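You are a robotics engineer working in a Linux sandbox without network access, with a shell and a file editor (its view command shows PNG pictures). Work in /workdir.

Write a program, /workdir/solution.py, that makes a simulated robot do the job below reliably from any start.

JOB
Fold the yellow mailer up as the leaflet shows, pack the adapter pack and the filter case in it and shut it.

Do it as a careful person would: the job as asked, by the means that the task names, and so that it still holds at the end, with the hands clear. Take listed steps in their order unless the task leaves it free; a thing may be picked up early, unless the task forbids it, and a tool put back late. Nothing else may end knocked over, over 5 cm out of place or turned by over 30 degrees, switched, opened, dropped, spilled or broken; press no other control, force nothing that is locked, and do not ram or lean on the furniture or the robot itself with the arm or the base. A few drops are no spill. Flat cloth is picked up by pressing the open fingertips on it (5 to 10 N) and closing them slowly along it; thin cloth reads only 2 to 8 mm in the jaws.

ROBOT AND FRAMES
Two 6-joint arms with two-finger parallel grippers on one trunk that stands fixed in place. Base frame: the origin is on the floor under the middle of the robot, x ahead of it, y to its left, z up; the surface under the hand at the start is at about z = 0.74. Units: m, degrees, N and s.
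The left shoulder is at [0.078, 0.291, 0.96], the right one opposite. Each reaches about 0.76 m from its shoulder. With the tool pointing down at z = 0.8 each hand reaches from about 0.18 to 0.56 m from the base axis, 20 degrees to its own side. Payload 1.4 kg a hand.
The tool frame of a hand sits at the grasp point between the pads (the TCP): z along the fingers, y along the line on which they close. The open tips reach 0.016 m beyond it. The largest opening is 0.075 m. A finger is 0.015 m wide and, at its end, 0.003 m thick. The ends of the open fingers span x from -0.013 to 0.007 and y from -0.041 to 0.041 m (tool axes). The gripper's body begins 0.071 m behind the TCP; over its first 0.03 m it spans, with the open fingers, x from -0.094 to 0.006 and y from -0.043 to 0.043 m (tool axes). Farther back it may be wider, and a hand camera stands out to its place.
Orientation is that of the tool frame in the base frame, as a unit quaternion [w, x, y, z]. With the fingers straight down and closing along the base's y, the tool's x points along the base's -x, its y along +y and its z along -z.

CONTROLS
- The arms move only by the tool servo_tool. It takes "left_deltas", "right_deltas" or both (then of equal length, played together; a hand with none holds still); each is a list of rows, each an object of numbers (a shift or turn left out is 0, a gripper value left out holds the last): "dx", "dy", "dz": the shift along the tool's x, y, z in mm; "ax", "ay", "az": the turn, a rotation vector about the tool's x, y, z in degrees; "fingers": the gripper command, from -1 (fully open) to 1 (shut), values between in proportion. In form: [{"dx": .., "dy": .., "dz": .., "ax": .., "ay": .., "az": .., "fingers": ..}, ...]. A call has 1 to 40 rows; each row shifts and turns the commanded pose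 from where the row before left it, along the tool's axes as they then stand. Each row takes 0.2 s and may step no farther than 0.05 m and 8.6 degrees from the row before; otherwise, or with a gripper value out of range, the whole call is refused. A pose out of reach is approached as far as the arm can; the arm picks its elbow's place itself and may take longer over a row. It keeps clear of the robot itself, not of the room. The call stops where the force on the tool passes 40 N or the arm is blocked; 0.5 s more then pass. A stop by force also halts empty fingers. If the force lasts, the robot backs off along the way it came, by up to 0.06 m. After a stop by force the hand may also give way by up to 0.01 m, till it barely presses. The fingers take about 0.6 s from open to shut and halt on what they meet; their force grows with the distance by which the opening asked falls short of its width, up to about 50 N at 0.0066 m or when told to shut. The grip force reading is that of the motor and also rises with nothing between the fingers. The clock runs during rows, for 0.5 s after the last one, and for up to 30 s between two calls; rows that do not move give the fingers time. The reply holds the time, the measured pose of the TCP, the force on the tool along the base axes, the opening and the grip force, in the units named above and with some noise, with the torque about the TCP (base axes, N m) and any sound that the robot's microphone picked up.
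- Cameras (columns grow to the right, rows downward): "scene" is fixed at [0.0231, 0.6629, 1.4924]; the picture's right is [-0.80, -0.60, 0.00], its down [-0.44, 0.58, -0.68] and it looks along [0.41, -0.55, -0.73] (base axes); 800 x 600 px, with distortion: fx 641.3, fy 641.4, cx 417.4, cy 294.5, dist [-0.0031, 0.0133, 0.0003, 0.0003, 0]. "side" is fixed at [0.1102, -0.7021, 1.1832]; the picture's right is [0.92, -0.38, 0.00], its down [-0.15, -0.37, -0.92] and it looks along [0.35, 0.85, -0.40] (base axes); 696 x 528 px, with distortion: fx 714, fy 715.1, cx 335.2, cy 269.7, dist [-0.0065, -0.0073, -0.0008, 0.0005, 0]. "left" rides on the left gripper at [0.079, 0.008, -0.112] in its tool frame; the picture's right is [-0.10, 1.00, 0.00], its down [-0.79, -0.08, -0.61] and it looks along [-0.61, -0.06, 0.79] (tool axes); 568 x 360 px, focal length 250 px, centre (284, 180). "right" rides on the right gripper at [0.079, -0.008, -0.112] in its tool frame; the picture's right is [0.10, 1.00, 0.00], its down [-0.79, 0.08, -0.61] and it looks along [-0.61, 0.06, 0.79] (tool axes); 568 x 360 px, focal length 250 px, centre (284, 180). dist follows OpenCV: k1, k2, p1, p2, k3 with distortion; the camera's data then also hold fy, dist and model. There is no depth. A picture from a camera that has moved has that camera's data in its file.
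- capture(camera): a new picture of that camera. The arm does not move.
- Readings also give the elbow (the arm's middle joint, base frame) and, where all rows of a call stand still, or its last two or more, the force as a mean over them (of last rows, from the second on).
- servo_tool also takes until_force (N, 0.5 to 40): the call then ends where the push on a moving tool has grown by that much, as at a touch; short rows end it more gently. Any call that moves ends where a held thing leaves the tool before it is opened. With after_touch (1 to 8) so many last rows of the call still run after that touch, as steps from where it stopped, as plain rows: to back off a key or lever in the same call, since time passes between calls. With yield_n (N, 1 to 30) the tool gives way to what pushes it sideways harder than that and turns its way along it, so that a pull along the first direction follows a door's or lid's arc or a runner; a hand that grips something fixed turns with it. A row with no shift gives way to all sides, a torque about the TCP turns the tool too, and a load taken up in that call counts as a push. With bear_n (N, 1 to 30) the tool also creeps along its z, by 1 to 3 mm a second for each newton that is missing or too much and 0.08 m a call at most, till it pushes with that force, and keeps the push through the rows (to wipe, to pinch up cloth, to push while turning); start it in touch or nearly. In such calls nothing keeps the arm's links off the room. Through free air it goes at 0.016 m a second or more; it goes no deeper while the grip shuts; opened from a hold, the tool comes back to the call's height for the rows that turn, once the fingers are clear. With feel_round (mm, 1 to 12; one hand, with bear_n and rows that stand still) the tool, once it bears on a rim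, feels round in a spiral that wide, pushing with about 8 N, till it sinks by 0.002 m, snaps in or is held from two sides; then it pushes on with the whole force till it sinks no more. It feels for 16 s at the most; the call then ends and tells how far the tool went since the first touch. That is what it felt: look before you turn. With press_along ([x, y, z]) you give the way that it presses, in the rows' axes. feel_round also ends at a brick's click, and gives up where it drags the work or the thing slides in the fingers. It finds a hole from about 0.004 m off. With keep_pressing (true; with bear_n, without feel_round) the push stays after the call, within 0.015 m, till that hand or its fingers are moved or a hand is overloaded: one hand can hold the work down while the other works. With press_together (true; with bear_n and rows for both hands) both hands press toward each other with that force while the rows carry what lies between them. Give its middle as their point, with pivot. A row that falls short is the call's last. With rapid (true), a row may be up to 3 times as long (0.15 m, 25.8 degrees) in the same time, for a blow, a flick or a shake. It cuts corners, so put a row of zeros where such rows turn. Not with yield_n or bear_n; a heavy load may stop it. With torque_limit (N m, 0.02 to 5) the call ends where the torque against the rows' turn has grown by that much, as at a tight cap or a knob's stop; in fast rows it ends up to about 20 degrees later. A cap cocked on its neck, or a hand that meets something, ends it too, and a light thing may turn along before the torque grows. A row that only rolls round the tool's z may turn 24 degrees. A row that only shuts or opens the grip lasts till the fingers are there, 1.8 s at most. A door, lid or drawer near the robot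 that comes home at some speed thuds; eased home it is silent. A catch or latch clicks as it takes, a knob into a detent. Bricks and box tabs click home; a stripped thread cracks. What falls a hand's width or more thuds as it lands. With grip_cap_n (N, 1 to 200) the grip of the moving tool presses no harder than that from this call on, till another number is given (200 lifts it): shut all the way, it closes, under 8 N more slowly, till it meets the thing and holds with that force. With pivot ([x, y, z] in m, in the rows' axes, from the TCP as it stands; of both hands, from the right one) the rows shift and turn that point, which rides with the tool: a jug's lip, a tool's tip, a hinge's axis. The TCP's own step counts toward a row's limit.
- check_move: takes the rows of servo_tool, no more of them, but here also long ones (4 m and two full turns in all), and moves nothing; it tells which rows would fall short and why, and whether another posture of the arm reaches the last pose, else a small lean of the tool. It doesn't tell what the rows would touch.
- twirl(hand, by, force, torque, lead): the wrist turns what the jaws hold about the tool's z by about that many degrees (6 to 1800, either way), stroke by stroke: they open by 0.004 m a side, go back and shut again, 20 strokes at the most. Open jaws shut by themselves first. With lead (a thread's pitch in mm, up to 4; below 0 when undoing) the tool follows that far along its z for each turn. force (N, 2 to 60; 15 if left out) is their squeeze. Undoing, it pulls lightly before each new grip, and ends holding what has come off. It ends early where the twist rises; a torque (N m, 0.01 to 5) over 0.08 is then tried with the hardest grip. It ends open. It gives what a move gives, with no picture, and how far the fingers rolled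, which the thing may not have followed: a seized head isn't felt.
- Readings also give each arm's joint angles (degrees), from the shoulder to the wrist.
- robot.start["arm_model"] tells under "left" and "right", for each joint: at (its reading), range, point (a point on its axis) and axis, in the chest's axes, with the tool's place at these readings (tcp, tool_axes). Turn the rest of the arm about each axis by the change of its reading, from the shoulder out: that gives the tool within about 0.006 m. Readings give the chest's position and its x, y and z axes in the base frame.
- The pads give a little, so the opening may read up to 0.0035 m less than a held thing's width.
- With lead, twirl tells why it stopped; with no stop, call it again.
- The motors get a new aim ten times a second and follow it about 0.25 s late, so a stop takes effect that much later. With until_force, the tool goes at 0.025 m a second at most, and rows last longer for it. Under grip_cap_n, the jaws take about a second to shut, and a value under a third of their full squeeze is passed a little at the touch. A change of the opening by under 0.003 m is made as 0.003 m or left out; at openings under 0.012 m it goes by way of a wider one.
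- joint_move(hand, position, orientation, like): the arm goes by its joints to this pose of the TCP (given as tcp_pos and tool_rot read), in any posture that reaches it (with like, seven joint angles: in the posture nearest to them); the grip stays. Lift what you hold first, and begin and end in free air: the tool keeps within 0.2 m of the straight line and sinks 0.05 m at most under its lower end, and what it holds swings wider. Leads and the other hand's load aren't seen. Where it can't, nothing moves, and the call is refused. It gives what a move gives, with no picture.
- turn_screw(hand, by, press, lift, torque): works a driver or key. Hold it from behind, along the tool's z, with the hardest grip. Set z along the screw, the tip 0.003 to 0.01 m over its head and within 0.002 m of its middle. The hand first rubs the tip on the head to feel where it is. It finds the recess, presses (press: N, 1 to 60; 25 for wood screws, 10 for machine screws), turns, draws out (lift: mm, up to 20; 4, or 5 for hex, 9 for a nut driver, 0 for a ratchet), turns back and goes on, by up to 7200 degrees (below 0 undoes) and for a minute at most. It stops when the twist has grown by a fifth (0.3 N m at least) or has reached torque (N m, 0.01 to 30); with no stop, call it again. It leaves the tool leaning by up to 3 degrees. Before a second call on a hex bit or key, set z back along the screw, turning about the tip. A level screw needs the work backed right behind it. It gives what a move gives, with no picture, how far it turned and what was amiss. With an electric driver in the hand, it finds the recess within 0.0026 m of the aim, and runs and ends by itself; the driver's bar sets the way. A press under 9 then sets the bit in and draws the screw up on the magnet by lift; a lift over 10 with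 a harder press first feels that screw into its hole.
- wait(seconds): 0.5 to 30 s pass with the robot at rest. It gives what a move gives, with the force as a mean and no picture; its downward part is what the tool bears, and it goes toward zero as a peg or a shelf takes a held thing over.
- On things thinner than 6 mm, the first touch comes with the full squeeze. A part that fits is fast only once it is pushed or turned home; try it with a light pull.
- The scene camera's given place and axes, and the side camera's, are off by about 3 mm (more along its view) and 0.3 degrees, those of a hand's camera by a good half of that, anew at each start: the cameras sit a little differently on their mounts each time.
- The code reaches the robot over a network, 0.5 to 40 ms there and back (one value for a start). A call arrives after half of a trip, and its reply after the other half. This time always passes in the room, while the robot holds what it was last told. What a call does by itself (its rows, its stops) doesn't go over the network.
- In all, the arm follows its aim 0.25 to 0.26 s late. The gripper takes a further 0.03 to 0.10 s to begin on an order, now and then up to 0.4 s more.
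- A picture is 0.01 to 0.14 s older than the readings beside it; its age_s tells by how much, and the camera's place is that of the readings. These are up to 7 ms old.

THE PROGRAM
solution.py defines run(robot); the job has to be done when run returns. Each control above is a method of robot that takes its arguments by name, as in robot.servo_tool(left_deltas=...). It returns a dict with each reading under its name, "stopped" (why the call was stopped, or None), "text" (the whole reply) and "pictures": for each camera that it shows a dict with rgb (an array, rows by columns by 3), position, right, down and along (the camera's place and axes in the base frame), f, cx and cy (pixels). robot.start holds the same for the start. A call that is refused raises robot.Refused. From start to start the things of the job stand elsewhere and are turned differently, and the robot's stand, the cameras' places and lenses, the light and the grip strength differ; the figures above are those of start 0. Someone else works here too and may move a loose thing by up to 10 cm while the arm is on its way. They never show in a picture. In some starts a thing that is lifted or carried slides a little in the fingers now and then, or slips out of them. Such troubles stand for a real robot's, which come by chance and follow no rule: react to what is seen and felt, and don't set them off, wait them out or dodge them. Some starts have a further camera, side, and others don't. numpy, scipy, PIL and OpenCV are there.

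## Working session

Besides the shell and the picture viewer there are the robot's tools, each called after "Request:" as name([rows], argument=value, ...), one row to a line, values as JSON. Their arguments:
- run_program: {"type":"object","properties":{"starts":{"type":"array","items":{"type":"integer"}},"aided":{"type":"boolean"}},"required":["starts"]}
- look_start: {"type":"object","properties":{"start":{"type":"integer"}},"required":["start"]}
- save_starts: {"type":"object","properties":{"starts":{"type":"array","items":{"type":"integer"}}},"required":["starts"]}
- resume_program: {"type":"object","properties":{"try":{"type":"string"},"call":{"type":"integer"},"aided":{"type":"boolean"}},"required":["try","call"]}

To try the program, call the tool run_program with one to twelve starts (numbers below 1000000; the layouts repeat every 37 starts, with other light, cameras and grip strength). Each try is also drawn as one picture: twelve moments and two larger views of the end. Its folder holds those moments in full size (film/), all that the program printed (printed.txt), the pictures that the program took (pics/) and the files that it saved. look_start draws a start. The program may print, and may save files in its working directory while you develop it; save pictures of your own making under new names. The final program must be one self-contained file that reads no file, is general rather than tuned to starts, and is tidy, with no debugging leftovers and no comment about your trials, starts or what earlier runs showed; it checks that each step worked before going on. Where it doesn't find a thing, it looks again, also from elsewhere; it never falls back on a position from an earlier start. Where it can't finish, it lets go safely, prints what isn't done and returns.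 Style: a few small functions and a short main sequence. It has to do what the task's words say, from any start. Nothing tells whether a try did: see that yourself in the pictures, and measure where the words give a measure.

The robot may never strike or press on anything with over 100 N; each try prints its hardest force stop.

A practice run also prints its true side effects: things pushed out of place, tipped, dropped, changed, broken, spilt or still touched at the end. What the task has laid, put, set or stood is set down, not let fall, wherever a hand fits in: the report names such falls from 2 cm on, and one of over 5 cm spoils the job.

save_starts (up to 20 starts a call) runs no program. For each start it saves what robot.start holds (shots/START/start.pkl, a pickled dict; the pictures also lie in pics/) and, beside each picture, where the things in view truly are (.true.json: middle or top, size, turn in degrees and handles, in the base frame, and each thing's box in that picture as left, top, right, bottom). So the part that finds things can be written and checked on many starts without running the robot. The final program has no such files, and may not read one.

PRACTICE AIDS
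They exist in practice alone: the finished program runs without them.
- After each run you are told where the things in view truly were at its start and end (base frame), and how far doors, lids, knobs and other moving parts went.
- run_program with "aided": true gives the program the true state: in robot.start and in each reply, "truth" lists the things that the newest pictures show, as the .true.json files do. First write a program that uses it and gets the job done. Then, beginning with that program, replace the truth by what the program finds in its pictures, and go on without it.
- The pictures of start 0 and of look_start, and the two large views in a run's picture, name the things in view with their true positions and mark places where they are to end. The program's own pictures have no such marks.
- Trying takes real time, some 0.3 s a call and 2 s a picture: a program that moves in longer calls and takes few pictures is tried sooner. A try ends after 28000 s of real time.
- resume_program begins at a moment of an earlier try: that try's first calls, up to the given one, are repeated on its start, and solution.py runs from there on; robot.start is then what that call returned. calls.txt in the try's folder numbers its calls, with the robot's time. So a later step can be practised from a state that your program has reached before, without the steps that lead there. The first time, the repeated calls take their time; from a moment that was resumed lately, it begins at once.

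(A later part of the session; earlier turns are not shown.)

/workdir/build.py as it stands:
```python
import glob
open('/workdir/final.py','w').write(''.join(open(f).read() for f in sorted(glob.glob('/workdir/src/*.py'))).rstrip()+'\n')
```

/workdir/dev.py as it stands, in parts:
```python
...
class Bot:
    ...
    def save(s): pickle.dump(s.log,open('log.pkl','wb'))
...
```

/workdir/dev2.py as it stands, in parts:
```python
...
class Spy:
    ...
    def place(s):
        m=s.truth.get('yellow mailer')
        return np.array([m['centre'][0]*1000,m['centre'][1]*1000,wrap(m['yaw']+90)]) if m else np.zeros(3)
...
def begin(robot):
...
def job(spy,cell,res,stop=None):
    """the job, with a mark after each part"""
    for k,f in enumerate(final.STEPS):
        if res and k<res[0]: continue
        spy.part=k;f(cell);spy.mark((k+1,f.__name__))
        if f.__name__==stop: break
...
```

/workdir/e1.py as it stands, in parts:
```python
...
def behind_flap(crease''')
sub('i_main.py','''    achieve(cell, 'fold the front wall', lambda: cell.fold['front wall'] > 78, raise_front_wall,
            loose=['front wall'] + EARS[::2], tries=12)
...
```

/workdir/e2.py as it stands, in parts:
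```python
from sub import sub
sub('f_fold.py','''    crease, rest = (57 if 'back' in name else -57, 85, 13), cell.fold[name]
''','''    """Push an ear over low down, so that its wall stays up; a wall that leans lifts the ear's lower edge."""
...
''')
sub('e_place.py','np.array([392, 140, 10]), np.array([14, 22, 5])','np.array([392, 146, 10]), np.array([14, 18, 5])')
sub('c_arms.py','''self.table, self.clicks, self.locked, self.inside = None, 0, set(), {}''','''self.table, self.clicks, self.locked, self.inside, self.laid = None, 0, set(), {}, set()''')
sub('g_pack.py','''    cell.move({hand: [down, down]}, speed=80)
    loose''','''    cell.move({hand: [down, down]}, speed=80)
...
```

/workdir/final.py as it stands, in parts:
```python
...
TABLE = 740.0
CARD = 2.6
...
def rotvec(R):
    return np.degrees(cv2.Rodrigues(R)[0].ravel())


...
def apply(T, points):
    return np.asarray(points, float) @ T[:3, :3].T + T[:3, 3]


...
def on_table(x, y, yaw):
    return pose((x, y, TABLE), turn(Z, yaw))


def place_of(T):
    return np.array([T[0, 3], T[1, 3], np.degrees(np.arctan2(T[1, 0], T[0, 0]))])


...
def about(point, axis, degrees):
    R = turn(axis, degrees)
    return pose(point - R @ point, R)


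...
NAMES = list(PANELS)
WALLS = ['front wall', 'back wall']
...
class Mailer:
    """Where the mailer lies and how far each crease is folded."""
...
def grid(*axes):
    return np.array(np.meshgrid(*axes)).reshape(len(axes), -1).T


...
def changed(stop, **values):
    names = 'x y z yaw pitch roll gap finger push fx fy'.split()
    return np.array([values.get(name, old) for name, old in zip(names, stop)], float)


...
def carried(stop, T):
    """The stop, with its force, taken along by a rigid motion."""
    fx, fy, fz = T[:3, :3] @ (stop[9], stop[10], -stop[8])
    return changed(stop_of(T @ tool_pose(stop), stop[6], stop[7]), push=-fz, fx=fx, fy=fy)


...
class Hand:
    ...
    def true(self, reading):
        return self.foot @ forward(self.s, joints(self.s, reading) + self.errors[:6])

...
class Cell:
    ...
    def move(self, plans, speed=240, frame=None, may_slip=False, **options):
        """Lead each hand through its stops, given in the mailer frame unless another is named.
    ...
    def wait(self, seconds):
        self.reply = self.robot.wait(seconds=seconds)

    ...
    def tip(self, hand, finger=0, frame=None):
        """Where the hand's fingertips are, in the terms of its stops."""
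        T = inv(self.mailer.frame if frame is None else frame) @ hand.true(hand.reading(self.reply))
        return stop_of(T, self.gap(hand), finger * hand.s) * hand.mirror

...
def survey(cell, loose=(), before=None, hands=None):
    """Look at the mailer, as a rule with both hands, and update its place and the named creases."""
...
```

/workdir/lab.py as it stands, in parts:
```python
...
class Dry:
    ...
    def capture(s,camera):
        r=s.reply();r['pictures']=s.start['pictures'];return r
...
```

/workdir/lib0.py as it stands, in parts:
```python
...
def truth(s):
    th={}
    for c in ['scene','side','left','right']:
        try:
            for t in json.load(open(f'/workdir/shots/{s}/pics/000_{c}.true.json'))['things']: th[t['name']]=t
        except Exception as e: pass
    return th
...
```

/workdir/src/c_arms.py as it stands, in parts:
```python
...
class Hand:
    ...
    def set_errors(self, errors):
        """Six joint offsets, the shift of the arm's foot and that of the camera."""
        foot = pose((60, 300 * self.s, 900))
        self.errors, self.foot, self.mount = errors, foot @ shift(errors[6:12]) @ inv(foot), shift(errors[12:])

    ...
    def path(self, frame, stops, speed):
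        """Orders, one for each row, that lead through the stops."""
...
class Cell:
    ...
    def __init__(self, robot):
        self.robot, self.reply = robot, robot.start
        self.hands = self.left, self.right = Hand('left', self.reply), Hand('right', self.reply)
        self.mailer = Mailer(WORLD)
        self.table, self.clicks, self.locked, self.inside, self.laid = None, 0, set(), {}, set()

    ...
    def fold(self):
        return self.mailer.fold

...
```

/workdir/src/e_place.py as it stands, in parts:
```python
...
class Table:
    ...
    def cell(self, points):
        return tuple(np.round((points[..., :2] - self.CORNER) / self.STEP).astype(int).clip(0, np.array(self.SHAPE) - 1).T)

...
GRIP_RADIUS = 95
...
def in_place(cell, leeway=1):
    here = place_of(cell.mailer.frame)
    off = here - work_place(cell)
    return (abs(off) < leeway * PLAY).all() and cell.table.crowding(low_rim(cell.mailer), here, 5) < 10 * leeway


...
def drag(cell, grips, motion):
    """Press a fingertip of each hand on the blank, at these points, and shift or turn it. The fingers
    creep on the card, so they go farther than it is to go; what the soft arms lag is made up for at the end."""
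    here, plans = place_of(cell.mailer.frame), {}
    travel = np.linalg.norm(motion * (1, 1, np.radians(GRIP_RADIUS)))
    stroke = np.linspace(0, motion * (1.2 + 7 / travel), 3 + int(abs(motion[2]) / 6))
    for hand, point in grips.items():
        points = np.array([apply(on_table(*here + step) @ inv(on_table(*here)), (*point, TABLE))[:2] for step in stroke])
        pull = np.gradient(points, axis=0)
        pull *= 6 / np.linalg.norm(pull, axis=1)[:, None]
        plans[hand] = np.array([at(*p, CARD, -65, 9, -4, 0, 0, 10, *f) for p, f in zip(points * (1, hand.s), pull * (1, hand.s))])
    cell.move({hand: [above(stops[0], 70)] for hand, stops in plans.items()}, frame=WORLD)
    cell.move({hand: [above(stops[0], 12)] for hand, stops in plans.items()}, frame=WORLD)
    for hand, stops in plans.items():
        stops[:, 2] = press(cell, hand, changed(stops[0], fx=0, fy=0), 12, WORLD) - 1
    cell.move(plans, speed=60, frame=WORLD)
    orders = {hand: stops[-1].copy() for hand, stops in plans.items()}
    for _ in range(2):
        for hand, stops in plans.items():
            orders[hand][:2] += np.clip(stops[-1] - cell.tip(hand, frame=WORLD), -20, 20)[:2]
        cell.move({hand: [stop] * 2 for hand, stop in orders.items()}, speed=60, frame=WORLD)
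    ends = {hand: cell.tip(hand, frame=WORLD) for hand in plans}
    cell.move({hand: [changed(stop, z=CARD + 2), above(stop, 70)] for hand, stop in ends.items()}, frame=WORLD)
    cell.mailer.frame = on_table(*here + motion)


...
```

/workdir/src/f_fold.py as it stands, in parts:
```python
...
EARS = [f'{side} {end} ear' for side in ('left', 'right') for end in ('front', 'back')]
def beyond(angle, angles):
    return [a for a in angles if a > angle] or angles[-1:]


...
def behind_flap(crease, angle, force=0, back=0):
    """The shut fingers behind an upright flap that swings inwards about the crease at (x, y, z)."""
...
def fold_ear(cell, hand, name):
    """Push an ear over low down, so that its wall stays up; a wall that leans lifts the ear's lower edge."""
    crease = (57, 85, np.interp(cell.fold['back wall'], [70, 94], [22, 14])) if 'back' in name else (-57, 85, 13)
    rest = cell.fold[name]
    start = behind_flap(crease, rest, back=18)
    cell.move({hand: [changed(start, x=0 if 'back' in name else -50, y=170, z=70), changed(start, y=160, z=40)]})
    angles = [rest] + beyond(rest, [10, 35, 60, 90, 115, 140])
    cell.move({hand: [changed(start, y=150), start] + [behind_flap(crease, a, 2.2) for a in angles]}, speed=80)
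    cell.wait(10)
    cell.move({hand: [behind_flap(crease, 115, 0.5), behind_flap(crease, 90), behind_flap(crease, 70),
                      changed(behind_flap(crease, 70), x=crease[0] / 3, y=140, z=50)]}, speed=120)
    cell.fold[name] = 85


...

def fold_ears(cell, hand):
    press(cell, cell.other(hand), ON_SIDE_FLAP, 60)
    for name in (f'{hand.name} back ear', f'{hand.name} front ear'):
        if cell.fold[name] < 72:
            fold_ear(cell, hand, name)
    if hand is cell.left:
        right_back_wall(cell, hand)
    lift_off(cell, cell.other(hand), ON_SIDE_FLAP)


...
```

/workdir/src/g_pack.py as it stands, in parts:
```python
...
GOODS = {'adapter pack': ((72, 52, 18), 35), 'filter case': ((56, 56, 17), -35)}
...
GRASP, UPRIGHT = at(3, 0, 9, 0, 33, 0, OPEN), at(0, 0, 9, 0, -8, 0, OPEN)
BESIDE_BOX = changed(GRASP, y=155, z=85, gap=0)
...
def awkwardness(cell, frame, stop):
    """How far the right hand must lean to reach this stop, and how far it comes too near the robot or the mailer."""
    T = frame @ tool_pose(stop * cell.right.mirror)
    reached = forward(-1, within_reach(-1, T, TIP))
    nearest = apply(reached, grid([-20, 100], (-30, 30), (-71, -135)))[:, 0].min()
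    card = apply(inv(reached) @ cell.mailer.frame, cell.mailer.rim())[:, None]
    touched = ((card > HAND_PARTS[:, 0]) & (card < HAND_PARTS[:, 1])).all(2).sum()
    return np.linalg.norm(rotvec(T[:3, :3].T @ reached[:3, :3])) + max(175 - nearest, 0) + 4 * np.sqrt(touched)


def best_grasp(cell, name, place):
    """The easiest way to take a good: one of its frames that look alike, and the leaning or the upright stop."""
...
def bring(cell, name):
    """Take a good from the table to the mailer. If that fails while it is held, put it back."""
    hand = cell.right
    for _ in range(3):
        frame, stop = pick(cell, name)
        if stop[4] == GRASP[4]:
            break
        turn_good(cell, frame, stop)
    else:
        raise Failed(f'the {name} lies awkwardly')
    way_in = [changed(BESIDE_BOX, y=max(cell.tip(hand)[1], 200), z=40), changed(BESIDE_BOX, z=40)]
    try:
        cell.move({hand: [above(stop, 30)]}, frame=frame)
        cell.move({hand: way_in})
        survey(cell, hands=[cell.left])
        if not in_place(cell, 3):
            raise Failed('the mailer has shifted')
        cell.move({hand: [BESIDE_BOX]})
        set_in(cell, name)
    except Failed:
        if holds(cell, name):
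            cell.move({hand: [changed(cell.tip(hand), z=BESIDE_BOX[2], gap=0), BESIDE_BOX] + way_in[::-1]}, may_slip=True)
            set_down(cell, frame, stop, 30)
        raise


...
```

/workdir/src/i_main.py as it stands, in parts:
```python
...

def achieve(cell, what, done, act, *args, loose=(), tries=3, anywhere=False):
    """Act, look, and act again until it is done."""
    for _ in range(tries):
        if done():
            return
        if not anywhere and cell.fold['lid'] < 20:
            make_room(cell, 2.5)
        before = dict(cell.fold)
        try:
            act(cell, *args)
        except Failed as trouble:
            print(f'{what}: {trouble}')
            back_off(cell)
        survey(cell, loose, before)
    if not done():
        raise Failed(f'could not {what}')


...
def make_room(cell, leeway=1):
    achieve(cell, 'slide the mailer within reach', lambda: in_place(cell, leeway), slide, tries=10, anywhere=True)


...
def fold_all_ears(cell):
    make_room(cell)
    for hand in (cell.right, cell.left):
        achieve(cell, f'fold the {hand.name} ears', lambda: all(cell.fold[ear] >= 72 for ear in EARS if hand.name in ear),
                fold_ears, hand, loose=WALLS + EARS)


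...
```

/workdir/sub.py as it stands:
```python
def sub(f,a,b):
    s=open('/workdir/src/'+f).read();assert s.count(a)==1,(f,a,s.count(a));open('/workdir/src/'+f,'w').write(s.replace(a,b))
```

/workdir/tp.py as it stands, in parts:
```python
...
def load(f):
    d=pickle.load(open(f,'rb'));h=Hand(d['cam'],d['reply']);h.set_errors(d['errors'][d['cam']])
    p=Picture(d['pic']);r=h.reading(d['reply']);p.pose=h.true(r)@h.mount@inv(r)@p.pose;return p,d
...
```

```bash
cd /workdir && python - <<'EOF'
from sub import sub
sub('f_fold.py','''    crease = (57, 85, np.interp(cell.fold['back wall'], [70, 94], [22, 14])) if 'back' in name else (-57, 85, 13)
''','''    crease = ((57, 85, np.interp(cell.fold['back wall'], [70, 94], [22, 14])) if 'back' in name else
              (-57, 85, np.interp(cell.fold['front wall'], [60, 80], [28, 13])))
''')
sub('f_fold.py','''def fold_ears(cell, hand):''','''def ears_at(cell, hand):
    return min(cell.fold[name] for name in EARS if hand.name in name)


def fold_ears(cell, hand):
    """An ear that stands out over the side flap would pin that down, so such a one is folded again."""''')
sub('f_fold.py','''        if cell.fold[name] < 72:''','''        if cell.fold[name] < 79:''')
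sub('i_main.py','''def achieve(cell, what, done, act, *args, loose=(), tries=3, anywhere=False):
    """Act, look, and act again until it is done."""''','''def achieve(cell, what, done, act, *args, loose=(), tries=3, anywhere=False, passable=None):
    """Act, look, and act again until it is done; after the last try it has to be passable at least."""''')
sub('i_main.py','''    if not done():
        raise''','''    if not (passable or done)():
        raise''')
sub('i_main.py','''lambda: in_place(cell, leeway), slide, tries=10, anywhere=True)''','''lambda: in_place(cell, leeway), slide, tries=10, anywhere=True,
            passable=lambda: in_place(cell, leeway + 1))''')
sub('i_main.py','''lambda: all(cell.fold[ear] >= 72 for ear in EARS if hand.name in ear),
                fold_ears, hand, loose=WALLS + EARS)''','''lambda: ears_at(cell, hand) >= 79, fold_ears, hand, loose=WALLS + EARS,
                tries=4, passable=lambda: ears_at(cell, hand) >= 72)''')
sub('e_place.py','''    creep on the card, so they go farther than it is to go; what the soft arms lag is made up for at the end."""
    here, plans = place_of(cell.mailer.frame), {}
    travel = np.linalg.norm(motion * (1, 1, np.radians(GRIP_RADIUS)))
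    stroke = np.linspace(0, motion * (1.2 + 7 / travel), 3 + int(abs(motion[2]) / 6))
''','''    creep on the card, so they go farther than it is to go, and farther still where it has not followed before.
    What the soft arms lag is made up for at the end."""
    here, plans, in_mm = place_of(cell.mailer.frame), {}, (1, 1, np.radians(GRIP_RADIUS))
    cell.dragged_from.append(here)
    creep = 8 * (np.linalg.norm((cell.dragged_from - here) * in_mm, axis=1) < 5).sum()
    stroke = np.linspace(0, motion * (1.2 + min(creep, 32) / np.linalg.norm(motion * in_mm)), 3 + int(abs(motion[2]) / 6))
''')
sub('c_arms.py','''        self.table, self.clicks, self.locked, self.inside, self.laid = None, 0, set(), {}, set()''',
'''        self.table, self.clicks, self.dragged_from = None, 0, []
        self.locked, self.inside, self.laid = set(), {}, set()''')
EOF
python build.py
cat >> dev2.py <<'EOF'
def adopt(spy,cell,run):
    """take calibration from a logged run of the same start, and the state from the truth"""
    import glob
    d=pickle.load(open(sorted(glob.glob(f'/workdir/runs/{run}/pic*.pkl'))[-1],'rb'))
    for h in cell.hands: h.set_errors(d['errors'][h.name])
    for c in('scene','left','right'): spy.capture(camera=c)
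    cell.mailer=Mailer(on_table(*spy.place()))
    cell.fold.update({n:spy.truth[n]['now'] for n in NAMES[1:] if n in spy.truth})
    class Free:
        def crowding(s,*a): return 0
    cell.table=Free()
def raw(f):
    def run(robot):
        spy=Spy(robot);spy.restore=lambda:None
        import dev2;old=dev2.Spy;dev2.Spy=lambda r:spy
        try: f(*begin(robot)[:2])
        except Exception as e: print('ENDED',repr(e)[:150],[f'{t.name}:{t.lineno}' for t in traceback.extract_tb(e.__traceback__)][1:])
    return run
EOF
cat > solution.py <<'EOF'
import sys;sys.path.insert(0,'/workdir')
from dev2 import *
def test(spy,cell):
    adopt(spy,cell,'104_start2240')
    cell.fold.update({'front wall':75,'back wall':92})
    survey(cell,WALLS+EARS)
    job(spy,cell,(2,''),'lock_sides')
run=raw(test)
EOF
```

```text
(no output)
```

Request:
resume_program(try="103_start2240", call=158, aided=true)

```text
start 2240: the program ran to its end; ended at 358 s after 19 calls; force stops 0; side effects: none; picture: runs/111_start2240/film.png
truly, at the start (base frame, m): yellow mailer middle [0.402, 0.088, 0.741], turned -115.0 degrees; adapter pack middle [0.421, -0.221, 0.753], turned -84.0 degrees; yellow mailer inside top [0.405, 0.087, 0.743], turned -115.0 degrees; filter case middle [0.331, -0.23, 0.752], turned -84.0 degrees; goods tray middle [0.376, -0.225, 0.746], turned -84.0 degrees; yellow mailer right inner wall middle [0.323, -0.08, 0.741], turned to 0.0 degrees (shut 90.0, open 0.0); yellow mailer right wall top middle [0.337, -0.05, 0.741], turned to 0.0 degrees (shut 90.0, open 0.0); yellow mailer right back ear middle [0.433, -0.048, 0.741], turned to 0.0 degrees (shut 90.0, open 0.0); yellow mailer right outer wall middle [0.351, -0.019, 0.741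], turned to -0.0 degrees (shut 90.0, open 0.0); yellow mailer right lid wing middle [0.516, -0.075, 0.741], turned to 0.0 degrees (shut 90.0, open 0.0); yellow mailer right front ear middle [0.278, 0.025, 0.741], turned to -0.0 degrees (shut 90.0, open 0.0); yellow mailer left front ear middle [0.371, 0.224, 0.741], turned to -0.0 degrees (shut 90.0, open 0.0); yellow mailer back wall middle [0.481, 0.051, 0.741], turned to -0.0 degrees (shut 90.0, open 0.0); yellow mailer lid middle [0.558, 0.015, 0.741], turned to -0.0 degrees (shut 90.0, open 0.0); yellow mailer left inner wall middle [0.481, 0.257, 0.741], turned to 0.0 degrees (shut 90.0, open 0.0); yellow mailer front wall middle [0.323, 0.125, 0.741], turned to 0.0 degrees (shut 90.0, open 0.0)
truly, at the end (base frame, m): yellow mailer middle [0.393, 0.145, 0.741], turned -83.0 degrees; adapter pack middle [0.421, -0.221, 0.753], turned -84.0 degrees; yellow mailer inside top [0.397, 0.145, 0.743], turned -83.0 degrees; filter case middle [0.331, -0.23, 0.752], turned -84.0 degrees; yellow mailer left lid wing middle [0.433, 0.25, 0.858], turned to 0.3 degrees (shut 90.0, open 0.0); yellow mailer right lid wing middle [0.457, 0.052, 0.858], turned to 0.1 degrees (shut 90.0, open 0.0); yellow mailer right front ear middle [0.359, 0.053, 0.778], turned to 84.6 degrees (shut 90.0, open 0.0); yellow mailer left front ear middle [0.338, 0.229, 0.778], turned to 78.9 degrees (shut 90.0, open 0.0); yellow mailer right back ear middle [0.434, 0.061, 0.77], turned to 82.5 degrees (shut 90.0, open 0.0); yellow mailer left back ear middle [0.413, 0.235, 0.77], turned to 85.7 degrees (shut 90.0, open 0.0); yellow mailer left wall top middle [0.375, 0.297, 0.742], turned to -0.4 degrees (shut 90.0, open 0.0); yellow mailer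 left outer wall middle [0.379, 0.263, 0.742], turned to 0.0 degrees (shut 90.0, open 0.0); yellow mailer right wall top middle [0.411, -0.007, 0.742], turned to -0.3 degrees (shut 90.0, open 0.0); yellow mailer right outer wall middle [0.407, 0.027, 0.742], turned to 0.0 degrees (shut 90.0, open 0.0); yellow mailer left inner wall middle [0.371, 0.33, 0.742], turned to 0.4 degrees (shut 90.0, open 0.0); yellow mailer right inner wall middle [0.415, -0.04, 0.741], turned to 0.3 degrees (shut 90.0, open 0.0)
truly, parts that move: yellow mailer right inner wall turns from 90 (shut) to 0 (open) degrees: 0 at the start, 0 to 0.5 on the way, 0.3 at the end; yellow mailer right wall top turns from 90 (shut) to 0 (open) degrees: 0 at the start, -0.5 to 0 on the way, -0.3 at the end; yellow mailer right back ear turns from 90 (shut) to 0 (open) degrees: 0 at the start, 0 to 82.5 on the way, 82.5 at the end; yellow mailer right outer wall turns from 90 (shut) to 0 (open) degrees: -0 at the start, -0 to -0 on the way, 0 at the end; yellow mailer right lid wing turns from 90 (shut) to 0 (open) degrees: 0 at the start, 0 to 0.1 on the way, 0.1 at the end; yellow mailer right front ear turns from 90 (shut) to 0 (open) degrees: -0 at the start, -0 to 84.6 on the way, 84.6 at the end; yellow mailer left front ear turns from 90 (shut) to 0 (open) degrees: -0 at the start, -0 to 132.8 on the way, 78.9 at the end; yellow mailer back wall turns from 90 (shut) to 0 (open) degrees: -0 at the start, -0 to 92.4 on the way, 92.4 at the end
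ENDED AttributeError("Can't get local object 'adopt.<locals>.Free'") ['test:7', 'job:90', 'fold_all_ears:1491', 'achieve:100', 'mark:20']
```

```bash
cd /workdir && d=$(ls -d runs/*_start2240 | tail -1); cut -c1-170 $d/log.txt | head -50; awk '$2>400&&$2<510{printf "%s:%s:%s ", $1,$2,substr($4,1,2)}' runs/103_start2224/calls.txt; ls runs/103_start2224/pics/*.png | sed 's/.*\///' | tail -32| tr '\n' ' '
```

```text
1 adopt:107 capture lfe=74 lbe=86 rfe=85 rbe=82 M=(393,144,7,1,0) ada=(421,-221,753,-84,0) fil=(331,-230,752,-84,0) 
2 adopt:107 capture  
3 adopt:107 capture  
4 survey:755 L[-68,130,151][2,0,1]w75F[2,1,0] R[-70,131,149][0,1,-1]w74F[0,-1,1]   
5 survey:756 capture  
6 survey:756 capture  
  seen 0.64 0.92 [395.1 145.2   6.8] [ 2.1  1.2 -0.2] fw=67 bw=93 lfe=74/74 lbe=87/86 rfe=85/85 rbe=82/82
ACT fold the left ears 1
7 fold_ears:1053 R[1,185,13][1,0,2]w72F[1,0,2]  goo=(376,-225,746,-84,0) 
8 fold_ears:1053 R[-5,189,-2][25,-23,23]w71F[1,0,21]   
9 fold_ear:1030 L[-20,161,40][2,1,-1]w0F[-3,-2,2]   
10 fold_ear:1032 L[-28,55,24][4,2,1]w0F[0,1,1]  fw=67 bw=92 lfe=133 
11 fold_ear:1033 wait  
12 fold_ear:1034 L[-19,142,51][0,2,1]w0F[1,0,-3]  lfe=79 
13 right_back_wall:1042 L[88,71,47][-2,6,-1]w0F[5,3,-2]   
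14 right_back_wall:1043 L[58,67,47][1,2,-1]w0F[5,2,-2]   
15 right_back_wall:1044 L[3,176,90][3,1,0]w0F[4,4,-1]   
16 lift_off:908 R[0,184,102][0,-1,0]w72F[5,2,-1]  M=(393,145,7,0,0) 
17 survey:755 L[-68,131,150][2,1,0]w75F[2,2,0] R[-70,130,150][0,0,0]w74F[2,2,0]   
18 survey:756 capture  
19 survey:756 capture  
  seen 0.65 0.92 [395.  144.1   6.6] [ 2.  -0.9 -0.4] fw=68/67 bw=93/92 lfe=80/79 lbe=87/86 rfe=86/85 rbe=83/82
MARK (2, 'fold the left ears') call 19 t=358.1 real=63
211:400.7:se 212:403.1:se 213:404.4:se 214:406.1:se 215:407.4:se 216:408.6:se 217:410.1:se 218:410.1:ca 219:410.1:ca 220:412.9:se 221:416.9:se 222:416.9:ca 223:420.4:se 224:423.9:se 225:423.9:ca 226:424.0:ch 227:426.2:se 228:426.2:ca 229:428.2:se 230:431.1:se 231:431.9:se 232:435.6:se 233:436.7:se 234:436.7:ca 235:437.6:se 236:439.2:se 237:440.5:se 238:442.2:se 239:444.1:se 240:445.9:se 241:445.9:ca 242:445.9:ca 243:447.8:se 244:451.7:se 245:451.7:ca 246:455.4:se 247:456.1:se 248:460.1:se 249:460.1:ca 250:463.6:se 251:467.1:se 252:467.1:ca 253:467.3:ch 254:472.6:se 255:472.6:ca 256:474.8:se 257:477.7:se 258:478.4:se 259:482.3:se 260:483.4:se 261:483.5:ca 262:484.4:se 263:485.7:se 264:487.0:se 265:489.0:se 266:490.7:se 267:492.4:se 268:492.4:ca 269:492.5:ca 270:494.4:se 271:498.3:se 272:498.3:ca 273:502.0:se 274:506.5:se 275:508.6:se 276:509.7:se 178_left.png 179_right.png 195_left.png 196_right.png 215_left.png 216_right.png 235_left.png 236_right.png 257_left.png 258_right.png 261_left.png 264_right.png 268_right.png 274_left.png 281_left.png 282_right.png 286_left.png 290_left.png 293_right.png 296_right.png 303_left.png 310_left.png 311_right.png 314_left.png 325_left.png 326_right.png 338_left.png 339_right.png 351_left.png 352_right.png 370_left.png 371_right.png 
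```

```bash
cd /workdir && for r in 089_start21 089_start27; do awk '/ACT fold the back wall 1/,/ACT lock the left side 1/' runs/$r/log.txt | grep -E "fw=|ACT" | cut -c1-190; done
```

```text
ACT fold the back wall 1
163 raise_back_wall:961 R[-78,54,68][-2,2,-3]w2F[1,1,1]  fw=46 M=(397,139,5,47,1) 
166 back_off:665 R[-121,89,200][0,0,0]w22F[1,0,-2]  fw=71 tf=1 llw=1 M=(392,137,5,1,0) 
  seen 0.60 0.92 [385.6 135.3   5.2] [-6.4 -1.7  0.2] fw=72/71 bw=0/0 lfe=1/-0 lbe=0/0 rfe=1/-0 rbe=2/0
ACT fold the back wall 2
171 raise_back_wall:961 R[-76,52,70][0,0,-1]w3F[0,2,-1]  fw=45 M=(394,134,5,46,1) 
173 raise_back_wall:963 R[-58,51,80][1,-1,1]w40F[0,1,-3]  fw=83 bw=1 lid=1 M=(396,134,5,2,2) 
185 fold_back_wall:984 wait fw=78 bw=154 lid=-2 lbe=-52 rbe=-53 
  seen 0.81 0.93 [382.1 130.2   5.6] [-6.9 -0.8 -0.4] fw=79/78 bw=93/93 lfe=0/-0 lbe=-29/-28 rfe=1/-0 rbe=-28/-28
ACT fold the right ears 1
199 fold_ear:1010 R[-25,53,16][6,0,3]w0F[-2,-2,4]  fw=79 rfe=139 
  seen 0.72 0.94 [383.1 128.    5.4] [-5.9 -2.  -0.6] fw=80/79 bw=81/81 lfe=0/-0 lbe=-29/-28 rfe=82/83 rbe=84/85
ACT fold the left ears 1
213 fold_ear:1010 L[-29,55,13][2,2,-1]w0F[2,2,2]  fw=66 lfe=134 riw=1 
  seen 0.76 0.95 [382.2 128.3   5.6] [-5.8 -1.7 -0.4] fw=69/66 bw=93/92 lfe=82/79 lbe=86/87 rfe=85/83 rbe=84/85
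ACT lock the left side 1
ACT fold the back wall 1
102 raise_back_wall:961 R[-79,55,68][-3,3,-3]w2F[1,3,-2]  fw=46 M=(394,139,5,45,1) 
104 raise_back_wall:963 R[-59,53,80][0,1,1]w40F[2,2,-2]  fw=83 bw=1 lid=1 row=1 M=(398,142,5,2,2) 
116 fold_back_wall:984 wait fw=77 bw=155 lid=-2 lbe=-55 rbe=-55 
  seen 0.63 0.91 [388.2 140.8   5. ] [-7.8  0.8 -0. ] fw=79/77 bw=93/94 lfe=-1/-0 lbe=-28/-29 rfe=0/-0 rbe=-33/-29
ACT slide the mailer within reach 1
125 move_box:877 L[-58,34,28][-1,-1,-1]w2F[-3,0,1]  fw=90 bw=90 M=(395,140,5,1,0) 
127 move_box:880 L[-58,35,28][-1,0,-1]w34F[1,0,0]  fw=83 M=(400,141,10,0,0) 
ACT fold the right ears 1
139 fold_ear:1010 R[-29,55,15][3,2,2]w0F[-1,-2,2]  fw=78 rfe=144 M=(402,141,10,1,0) 
  seen 0.74 0.93 [394.1 140.1  10.3] [-7.9  1.1  0.3] fw=80/78 bw=84/84 lfe=-1/-0 lbe=-27/-28 rfe=86/86 rbe=81/81
ACT fold the left ears 1
153 fold_ear:1010 L[-31,55,11][1,2,-2]w0F[-1,1,-5]  fw=75 lfe=140 M=(402,139,10,1,1) 
  seen 0.71 0.94 [394.6 140.5  10.3] [-7.4  0.5  0.3] fw=76/75 bw=92/92 lfe=85/83 lbe=85/84 rfe=86/86 rbe=81/81
ACT lock the left side 1
```

```bash
cd /workdir && python - <<'EOF'
from PIL import Image
fs=['264_right','268_right','293_right','296_right','282_right','311_right']
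W=Image.new('RGB',(568*2,360*3))
for i,f in enumerate(fs): W.paste(Image.open(f'runs/103_start2224/pics/{f}.png'),(568*(i%2),360*(i//2)))
W.save('v/a.png')
import json
for f in fs: print(f,{k:v for k,v in json.load(open(f'runs/103_start2224/pics/{f}.json')).items() if k in('position','along')})
EOF
```

```text
264_right {'position': [0.4424, -0.4068, 1.1097], 'along': [-0.078, 0.5901, -0.8036]}
268_right {'position': [0.3228, -0.3168, 0.9679], 'along': [-0.2648, 0.6734, -0.6902]}
293_right {'position': [0.4418, -0.4066, 1.1105], 'along': [-0.0736, 0.5909, -0.8034]}
296_right {'position': [0.262, -0.1974, 0.96], 'along': [0.2828, -0.6919, -0.6644]}
282_right {'position': [0.2489, -0.0863, 0.9741], 'along': [0.881, 0.3748, -0.2886]}
311_right {'position': [0.2513, -0.0842, 0.9744], 'along': [0.8795, 0.3759, -0.2916]}
```

View /workdir/v/a.png

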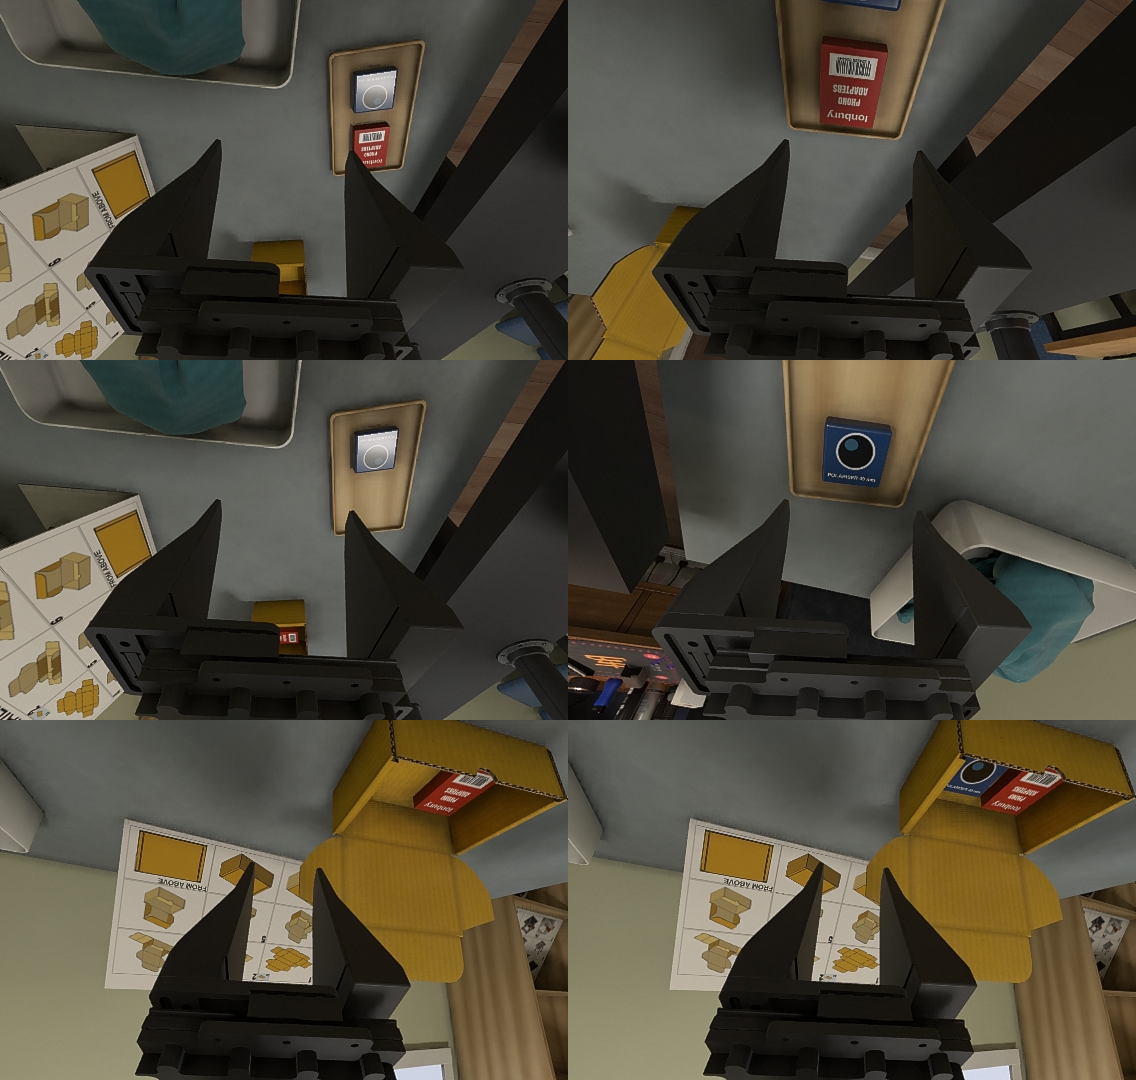

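```bash
cd /workdir && ls runs/103_start2224/film; python - <<'EOF'
from PIL import Image
import glob
F=sorted(glob.glob('runs/103_start2224/film/*'))
W=Image.new('RGB',(600*2,450*2))
for i,f in enumerate([F[0],F[8],F[9],F[11]]): W.paste(Image.open(f).resize((600,450)),(600*(i%2),450*(i//2)))
W.save('v/a.png')
EOF
```

```text
00_0s.png
01_22s.png
02_48s.png
03_83s.png
04_109s.png
05_136s.png
06_177s.png
07_225s.png
08_287s.png
09_404s.png
10_507s.png
11_634s.png
```

View /workdir/v/a.png

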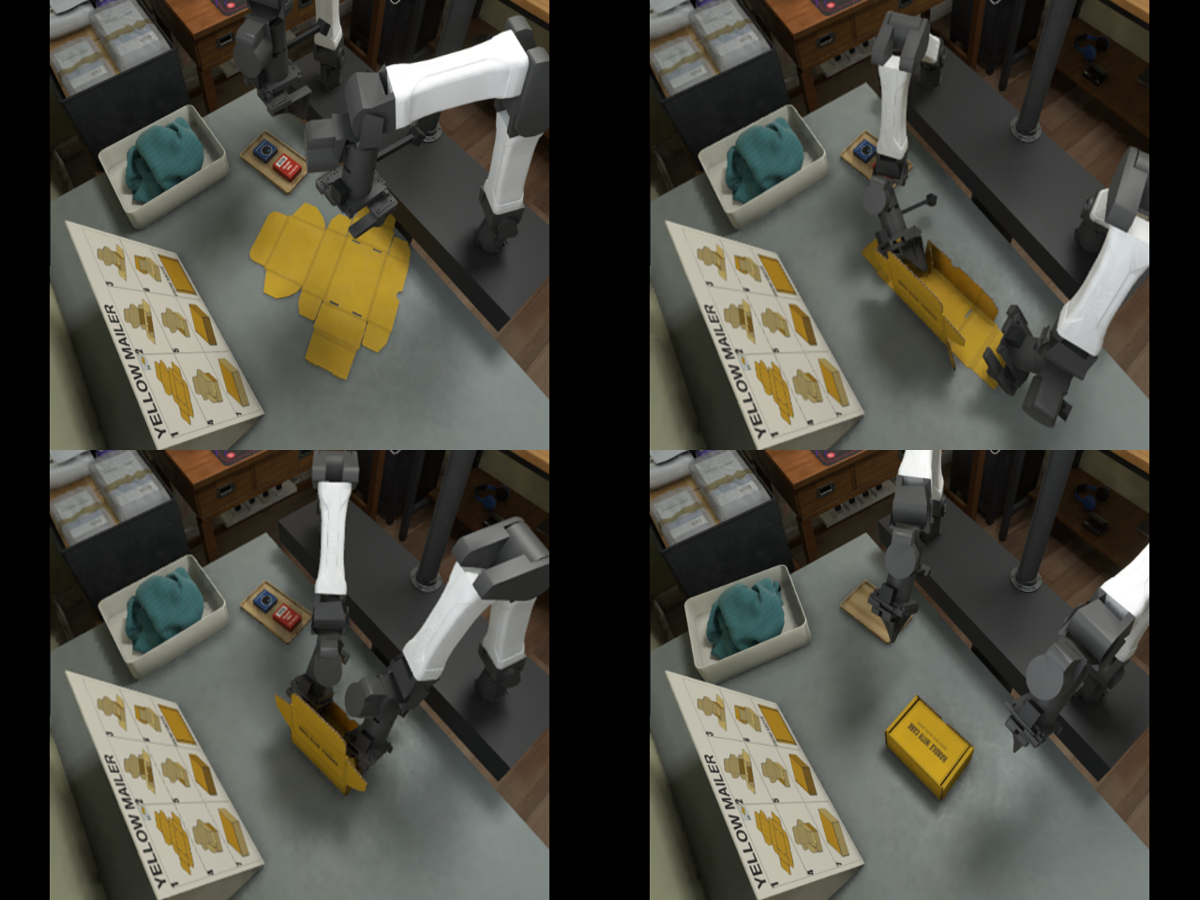

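```bash
cd /workdir && ls shots | tr '\n' ' '; python - <<'EOF'
import glob,json,collections
names=collections.Counter()
for s in range(37):
    T={}
    for f in glob.glob(f'shots/{s}/pics/*.true.json'):
        d=json.load(open(f))
        for t in (d if isinstance(d,list) else d.get('things',d)): T[t['name']]=t
    o=[(n,[round(v*1000) for v in t['centre'][:2]],[round(v*1000) for v in t.get('size',[])],t.get('yaw')) for n,t in T.items() if 'centre' in t and not n.startswith('yellow') and n not in('adapter pack','filter case') and 'shirt' not in n.split()[-1]]
    print(s,' '.join(f"{n.split()[-1]}{c}{z if s<1 or n.split()[-1] not in('tray','leaflet') else ''}{y:.0f}".replace(' ','') for n,c,z,y in o))
EOF
```

```text
0 1 10 11 12 13 14 15 16 17 18 19 2 20 21 22 23 24 25 26 27 28 29 3 30 31 32 33 34 35 36 4 5 6 7 8 9 9000 9001 9002 9003 9004 9005 9006 9007 9008 9009 9010 9011 9012 9013 9014 9015 9016 9017 9018 9019 9020 9021 9022 9023 9024 9025 9026 9027 9028 9029 9030 9031 9032 9033 9034 9035 9036 9037 9038 9039 0 tray[382,-150][120,200,13]-3
1 
2 
3 tray[507,-113]92
4 tray[297,-261]14
5 
6 
7 basket[675,-328][300,232,70]180
8 tray[283,-259]44
9 
10 tray[386,-164]-106
11 tray[490,-221]155
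12 tray[333,-308]73
13 
14 tray[295,-263]80
15 tray[442,-366]-107
16 tray[323,-227]34
17 
18 
19 
20 
21 tray[388,-292]0 basket[625,-528][300,232,70]180
22 tray[508,-255]-69
23 
24 
25 
26 
27 tray[312,-255]-177
28 
29 
30 
31 
32 tray[479,-225]126
33 
34 
35 
36 
```

```bash
cd /workdir && cat > t_maps.py <<'EOF'
import sys;sys.path.insert(0,'/workdir')
from dev2 import *
import glob
seen={}
for f in sorted(glob.glob('marks/*.pkl'),key=lambda f:f.split('_')[1])[::-1]:
    try: e=pickle.load(open(f,'rb'))
    except Exception: continue
    if e[1][1]!='lock_sides' or 'goods tray' not in e[3]: continue
    k=tuple(np.round(np.array(e[3]['goods tray']['centre'][:2])*200).astype(int))
    if k not in seen: seen[k]=e
pickle.dump(seen,open('maps.pkl','wb'))
tiles=[]
for k,e in seen.items():
    d=e[4]['table'].distance;im=np.dstack([np.uint8(np.clip(d*2,0,120)+100*(d>0))]*3)
    for n,t in e[3].items():
        if 'centre' in t and (n in('goods tray','adapter pack','filter case','yellow mailer') or 'basket' in n):
            x,y=(np.array(t['centre'][:2])*1000-(100,-500))/5
            cv2.circle(im,(int(y),int(x)),3,(255,0,0) if 'basket' in n else (0,255,0),-1)
    tiles.append(im[:150,:180][::-1,::-1])
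while len(tiles)%7: tiles.append(tiles[0]*0)
W=np.vstack([np.hstack([np.pad(t,((1,1),(1,1),(0,0))) for t in tiles[i:i+7]]) for i in range(0,len(tiles),7)])
cv2.imwrite('v/a.png',W[...,::-1]);print(len(seen))
EOF
python t_maps.py
```

```text
37
```

View /workdir/v/a.png

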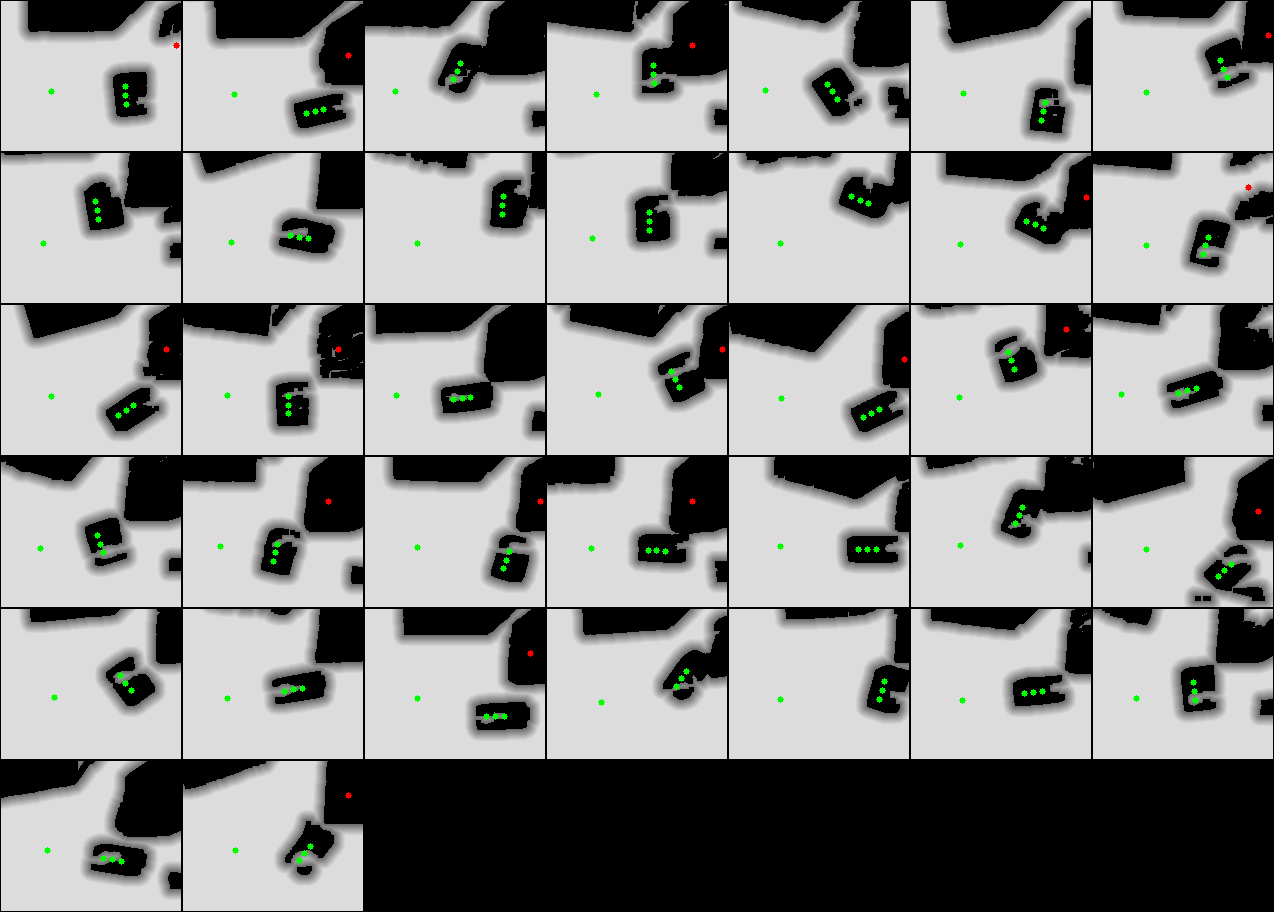

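```bash
cd /workdir && python - <<'EOF'
from sub import sub
sub('g_pack.py','''    way_in = [changed(BESIDE_BOX, y=max(cell.tip(hand)[1], 200), z=40), changed(BESIDE_BOX, z=40)]''',
'''    way_in = [changed(BESIDE_BOX, y=200, z=40), changed(BESIDE_BOX, z=40)]''')
sub('g_pack.py','''    """How far the right hand must lean to reach this stop, and how far it comes too near the robot or the mailer."""''',
'''    """How far the right hand must lean to reach this stop, and how far it comes too near the robot, the mailer
    or, with its camera, another thing."""''')
sub('g_pack.py','''    return np.linalg.norm(rotvec(T[:3, :3].T @ reached[:3, :3])) + max(175 - nearest, 0) + 4 * np.sqrt(touched)''',
'''    camera = apply(reached, grid([120], (-35, 0, 35), [-115]))
    crowded = ((cell.table.distance[cell.table.cell(camera)] == 0) & (camera[:, 2] < TABLE + 110)).any()
    lean = np.linalg.norm(rotvec(T[:3, :3].T @ reached[:3, :3]))
    return lean + max(175 - nearest, 0) + 4 * np.sqrt(touched) + 40 * crowded''')
sub('f_fold.py','''    crease = ((57, 85, np.interp(cell.fold['back wall'], [70, 94], [22, 14])) if 'back' in name else
              (-57, 85, np.interp(cell.fold['front wall'], [60, 80], [28, 13])))
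    rest = cell.fold[name]
    start = behind_flap(crease, rest, back=18)
    cell.move({hand: [changed(start, x=0 if 'back' in name else -50, y=170, z=70), changed(start, y=160, z=40)]})
    angles = [rest] + beyond(rest, [10, 35, 60, 90, 115, 140])
    cell.move({hand: [changed(start, y=150), start] + [behind_flap(crease, a, 2.2) for a in angles]}, speed=80)
    cell.wait(10)
    cell.move({hand: [behind_flap(crease, 115, 0.5), behind_flap(crease, 90), behind_flap(crease, 70),
                      changed(behind_flap(crease, 70), x=crease[0] / 3, y=140, z=50)]}, speed=120)
''','''    def on_ear(angle, force=0, back=0):
        if 'back' in name:
            return behind_flap((57, 85, np.interp(cell.fold['back wall'], [70, 94], [22, 14])), angle, force, back)
        lean = about((-56.5, 0, CARD / 2), Y, -np.clip(78 - cell.fold['front wall'], 0, 20))
        return np.r_[carried(behind_flap((-57, 85, 13), angle, force, back), lean)]

    rest = cell.fold[name]
    start = on_ear(rest, back=18)
    cell.move({hand: [changed(start, x=0 if 'back' in name else -50, y=170, z=70), changed(start, y=160, z=40)]})
    angles = [rest] + beyond(rest, [10, 35, 60, 90, 115, 140])
    cell.move({hand: [changed(start, y=150), start] + [on_ear(a, 2.2) for a in angles]}, speed=80)
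    cell.wait(10)
    cell.move({hand: [on_ear(115, 0.5), on_ear(90), on_ear(70), changed(on_ear(70), x=19 if 'back' in name else -19, y=140, z=50)]},
              speed=120)
''')
sub('f_fold.py','''np.r_[carried(behind_flap((-57, 85, 13), angle, force, back), lean)]''','''carried(behind_flap((-57, 85, 13), angle, force, back), lean)''')
EOF
python build.py
cat > t_gr.py <<'EOF'
import sys;sys.path.insert(0,'/workdir')
from dev2 import *
seen=pickle.load(open('maps.pkl','rb'))
class C(Cell):
    def __init__(s): pass
    def can_reach(s,*a): return True
for k,e in seen.items():
    c=C();c.__dict__.update(e[4]);out=[]
    for name in GOODS:
        t=e[3][name];place=np.array([t['centre'][0]*1000,t['centre'][1]*1000,t['yaw']+90])
        res=[]
        D=c.table.distance
        for d in (D+1,D):
            c.table.distance=d
            try:
                f,stop=best_grasp(c,name,place);res.append(f"{place_of(f)[2]:.0f}{'G' if stop is GRASP else 'U'}{awkwardness(c,f,stop):.0f}")
            except Failed: res.append('none')
        out.append(res[0] if res[0]==res[1] else '->'.join(res))
    print(np.array(k)*5,out,end='; ')
EOF
python t_gr.py
```

```text
[ 375 -225] ['6G0', '96G0']; [ 295 -260] ['104G0->-76G0', '-76G0']; [495 -60] ['-25G0', '65G0']; [ 480 -135] ['0G0', '0G0']; [ 395 -115] ['34G0->34U0', '34G0']; [ 295 -265] ['-10U12', '-10G0']; [ 510 -255] ['21G0', '21G0']; [565 -80] ['10G0', '10G0']; [ 430 -180] ['79G0', '-11G0']; [ 590 -290] ['-4G0', '-4G0']; [ 505 -115] ['2G0', '2G0']; [ 615 -255] ['68G0', '-22G0']; [ 490 -220] ['65G0', '65G0->-25G0']; [ 385 -165] ['-16G0', '-16G0']; [ 325 -225] ['-56G0', '34G0']; [ 350 -130] ['3U0', '3G0']; [380 -85] ['97G0', '7G0']; [ 475 -245] ['27G0', '27G0']; [ 305 -315] ['-64G0', '-64G0']; [ 570 -105] ['18G0', '18G0']; [420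 -75] ['107G0', '17G0']; [415 -95] ['18G0', '18G0']; [370 -65] ['-14G12', '-14G0']; [ 335 -310] ['-17U0', '-17G0']; [ 380 -150] ['87G0->87U0', '-3G0']; [ 390 -290] ['90G0->-90G0', '-0G0']; [ 555 -140] ['-24G0', '66G0']; [ 285 -260] ['134U0', '44G0->-46G0']; [ 480 -225] ['36G0', '36G0->-54G0']; [ 445 -150] ['99G0', '9G0']; [ 310 -255] ['93G0', '93G0->-87G7']; [ 500 -275] ['-36G0', '54G0']; [ 440 -365] ['-17G0', '-17G0']; [ 435 -215] ['96G0->-84G2', '6G0']; [ 440 -110] ['5G0', '5G0']; [ 355 -155] ['81G0', '-9G0']; [ 385 -210] ['-39G0', '51G0']; 
```

```bash
cd /workdir && sed -i 's/grid(\[120\], (-35, 0, 35), \[-115\])/grid([145], (-35, 0, 35), [-115])/' src/g_pack.py && python build.py && python t_gr.py | tr ';' '\n' | grep -e '->' ; sed -i 's/    class Free:/    global Free\n    class Free:/' dev2.py; cat > solution.py <<'EOF'
import sys;sys.path.insert(0,'/workdir')
from dev2 import *
def test(spy,cell):
    adopt(spy,cell,'104_start2240')
    cell.fold.update({'front wall':75,'back wall':92})
    survey(cell,WALLS+EARS)
    job(spy,cell,(2,''),'lock_sides')
run=raw(test)
EOF
```

```text
 [ 295 -260] ['104G0->-76G0', '-76G0']
 [ 490 -220] ['65G0', '65G0->-25G0']
 [ 380 -150] ['87G0->87U0', '-3G0']
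 [ 390 -290] ['90G0->-90G0', '-0G0']
 [ 285 -260] ['134U0', '44G0->-46G0']
 [ 310 -255] ['93G0', '93G0->-87G7']
 [ 435 -215] ['96G0->-84G2', '6G0']
```

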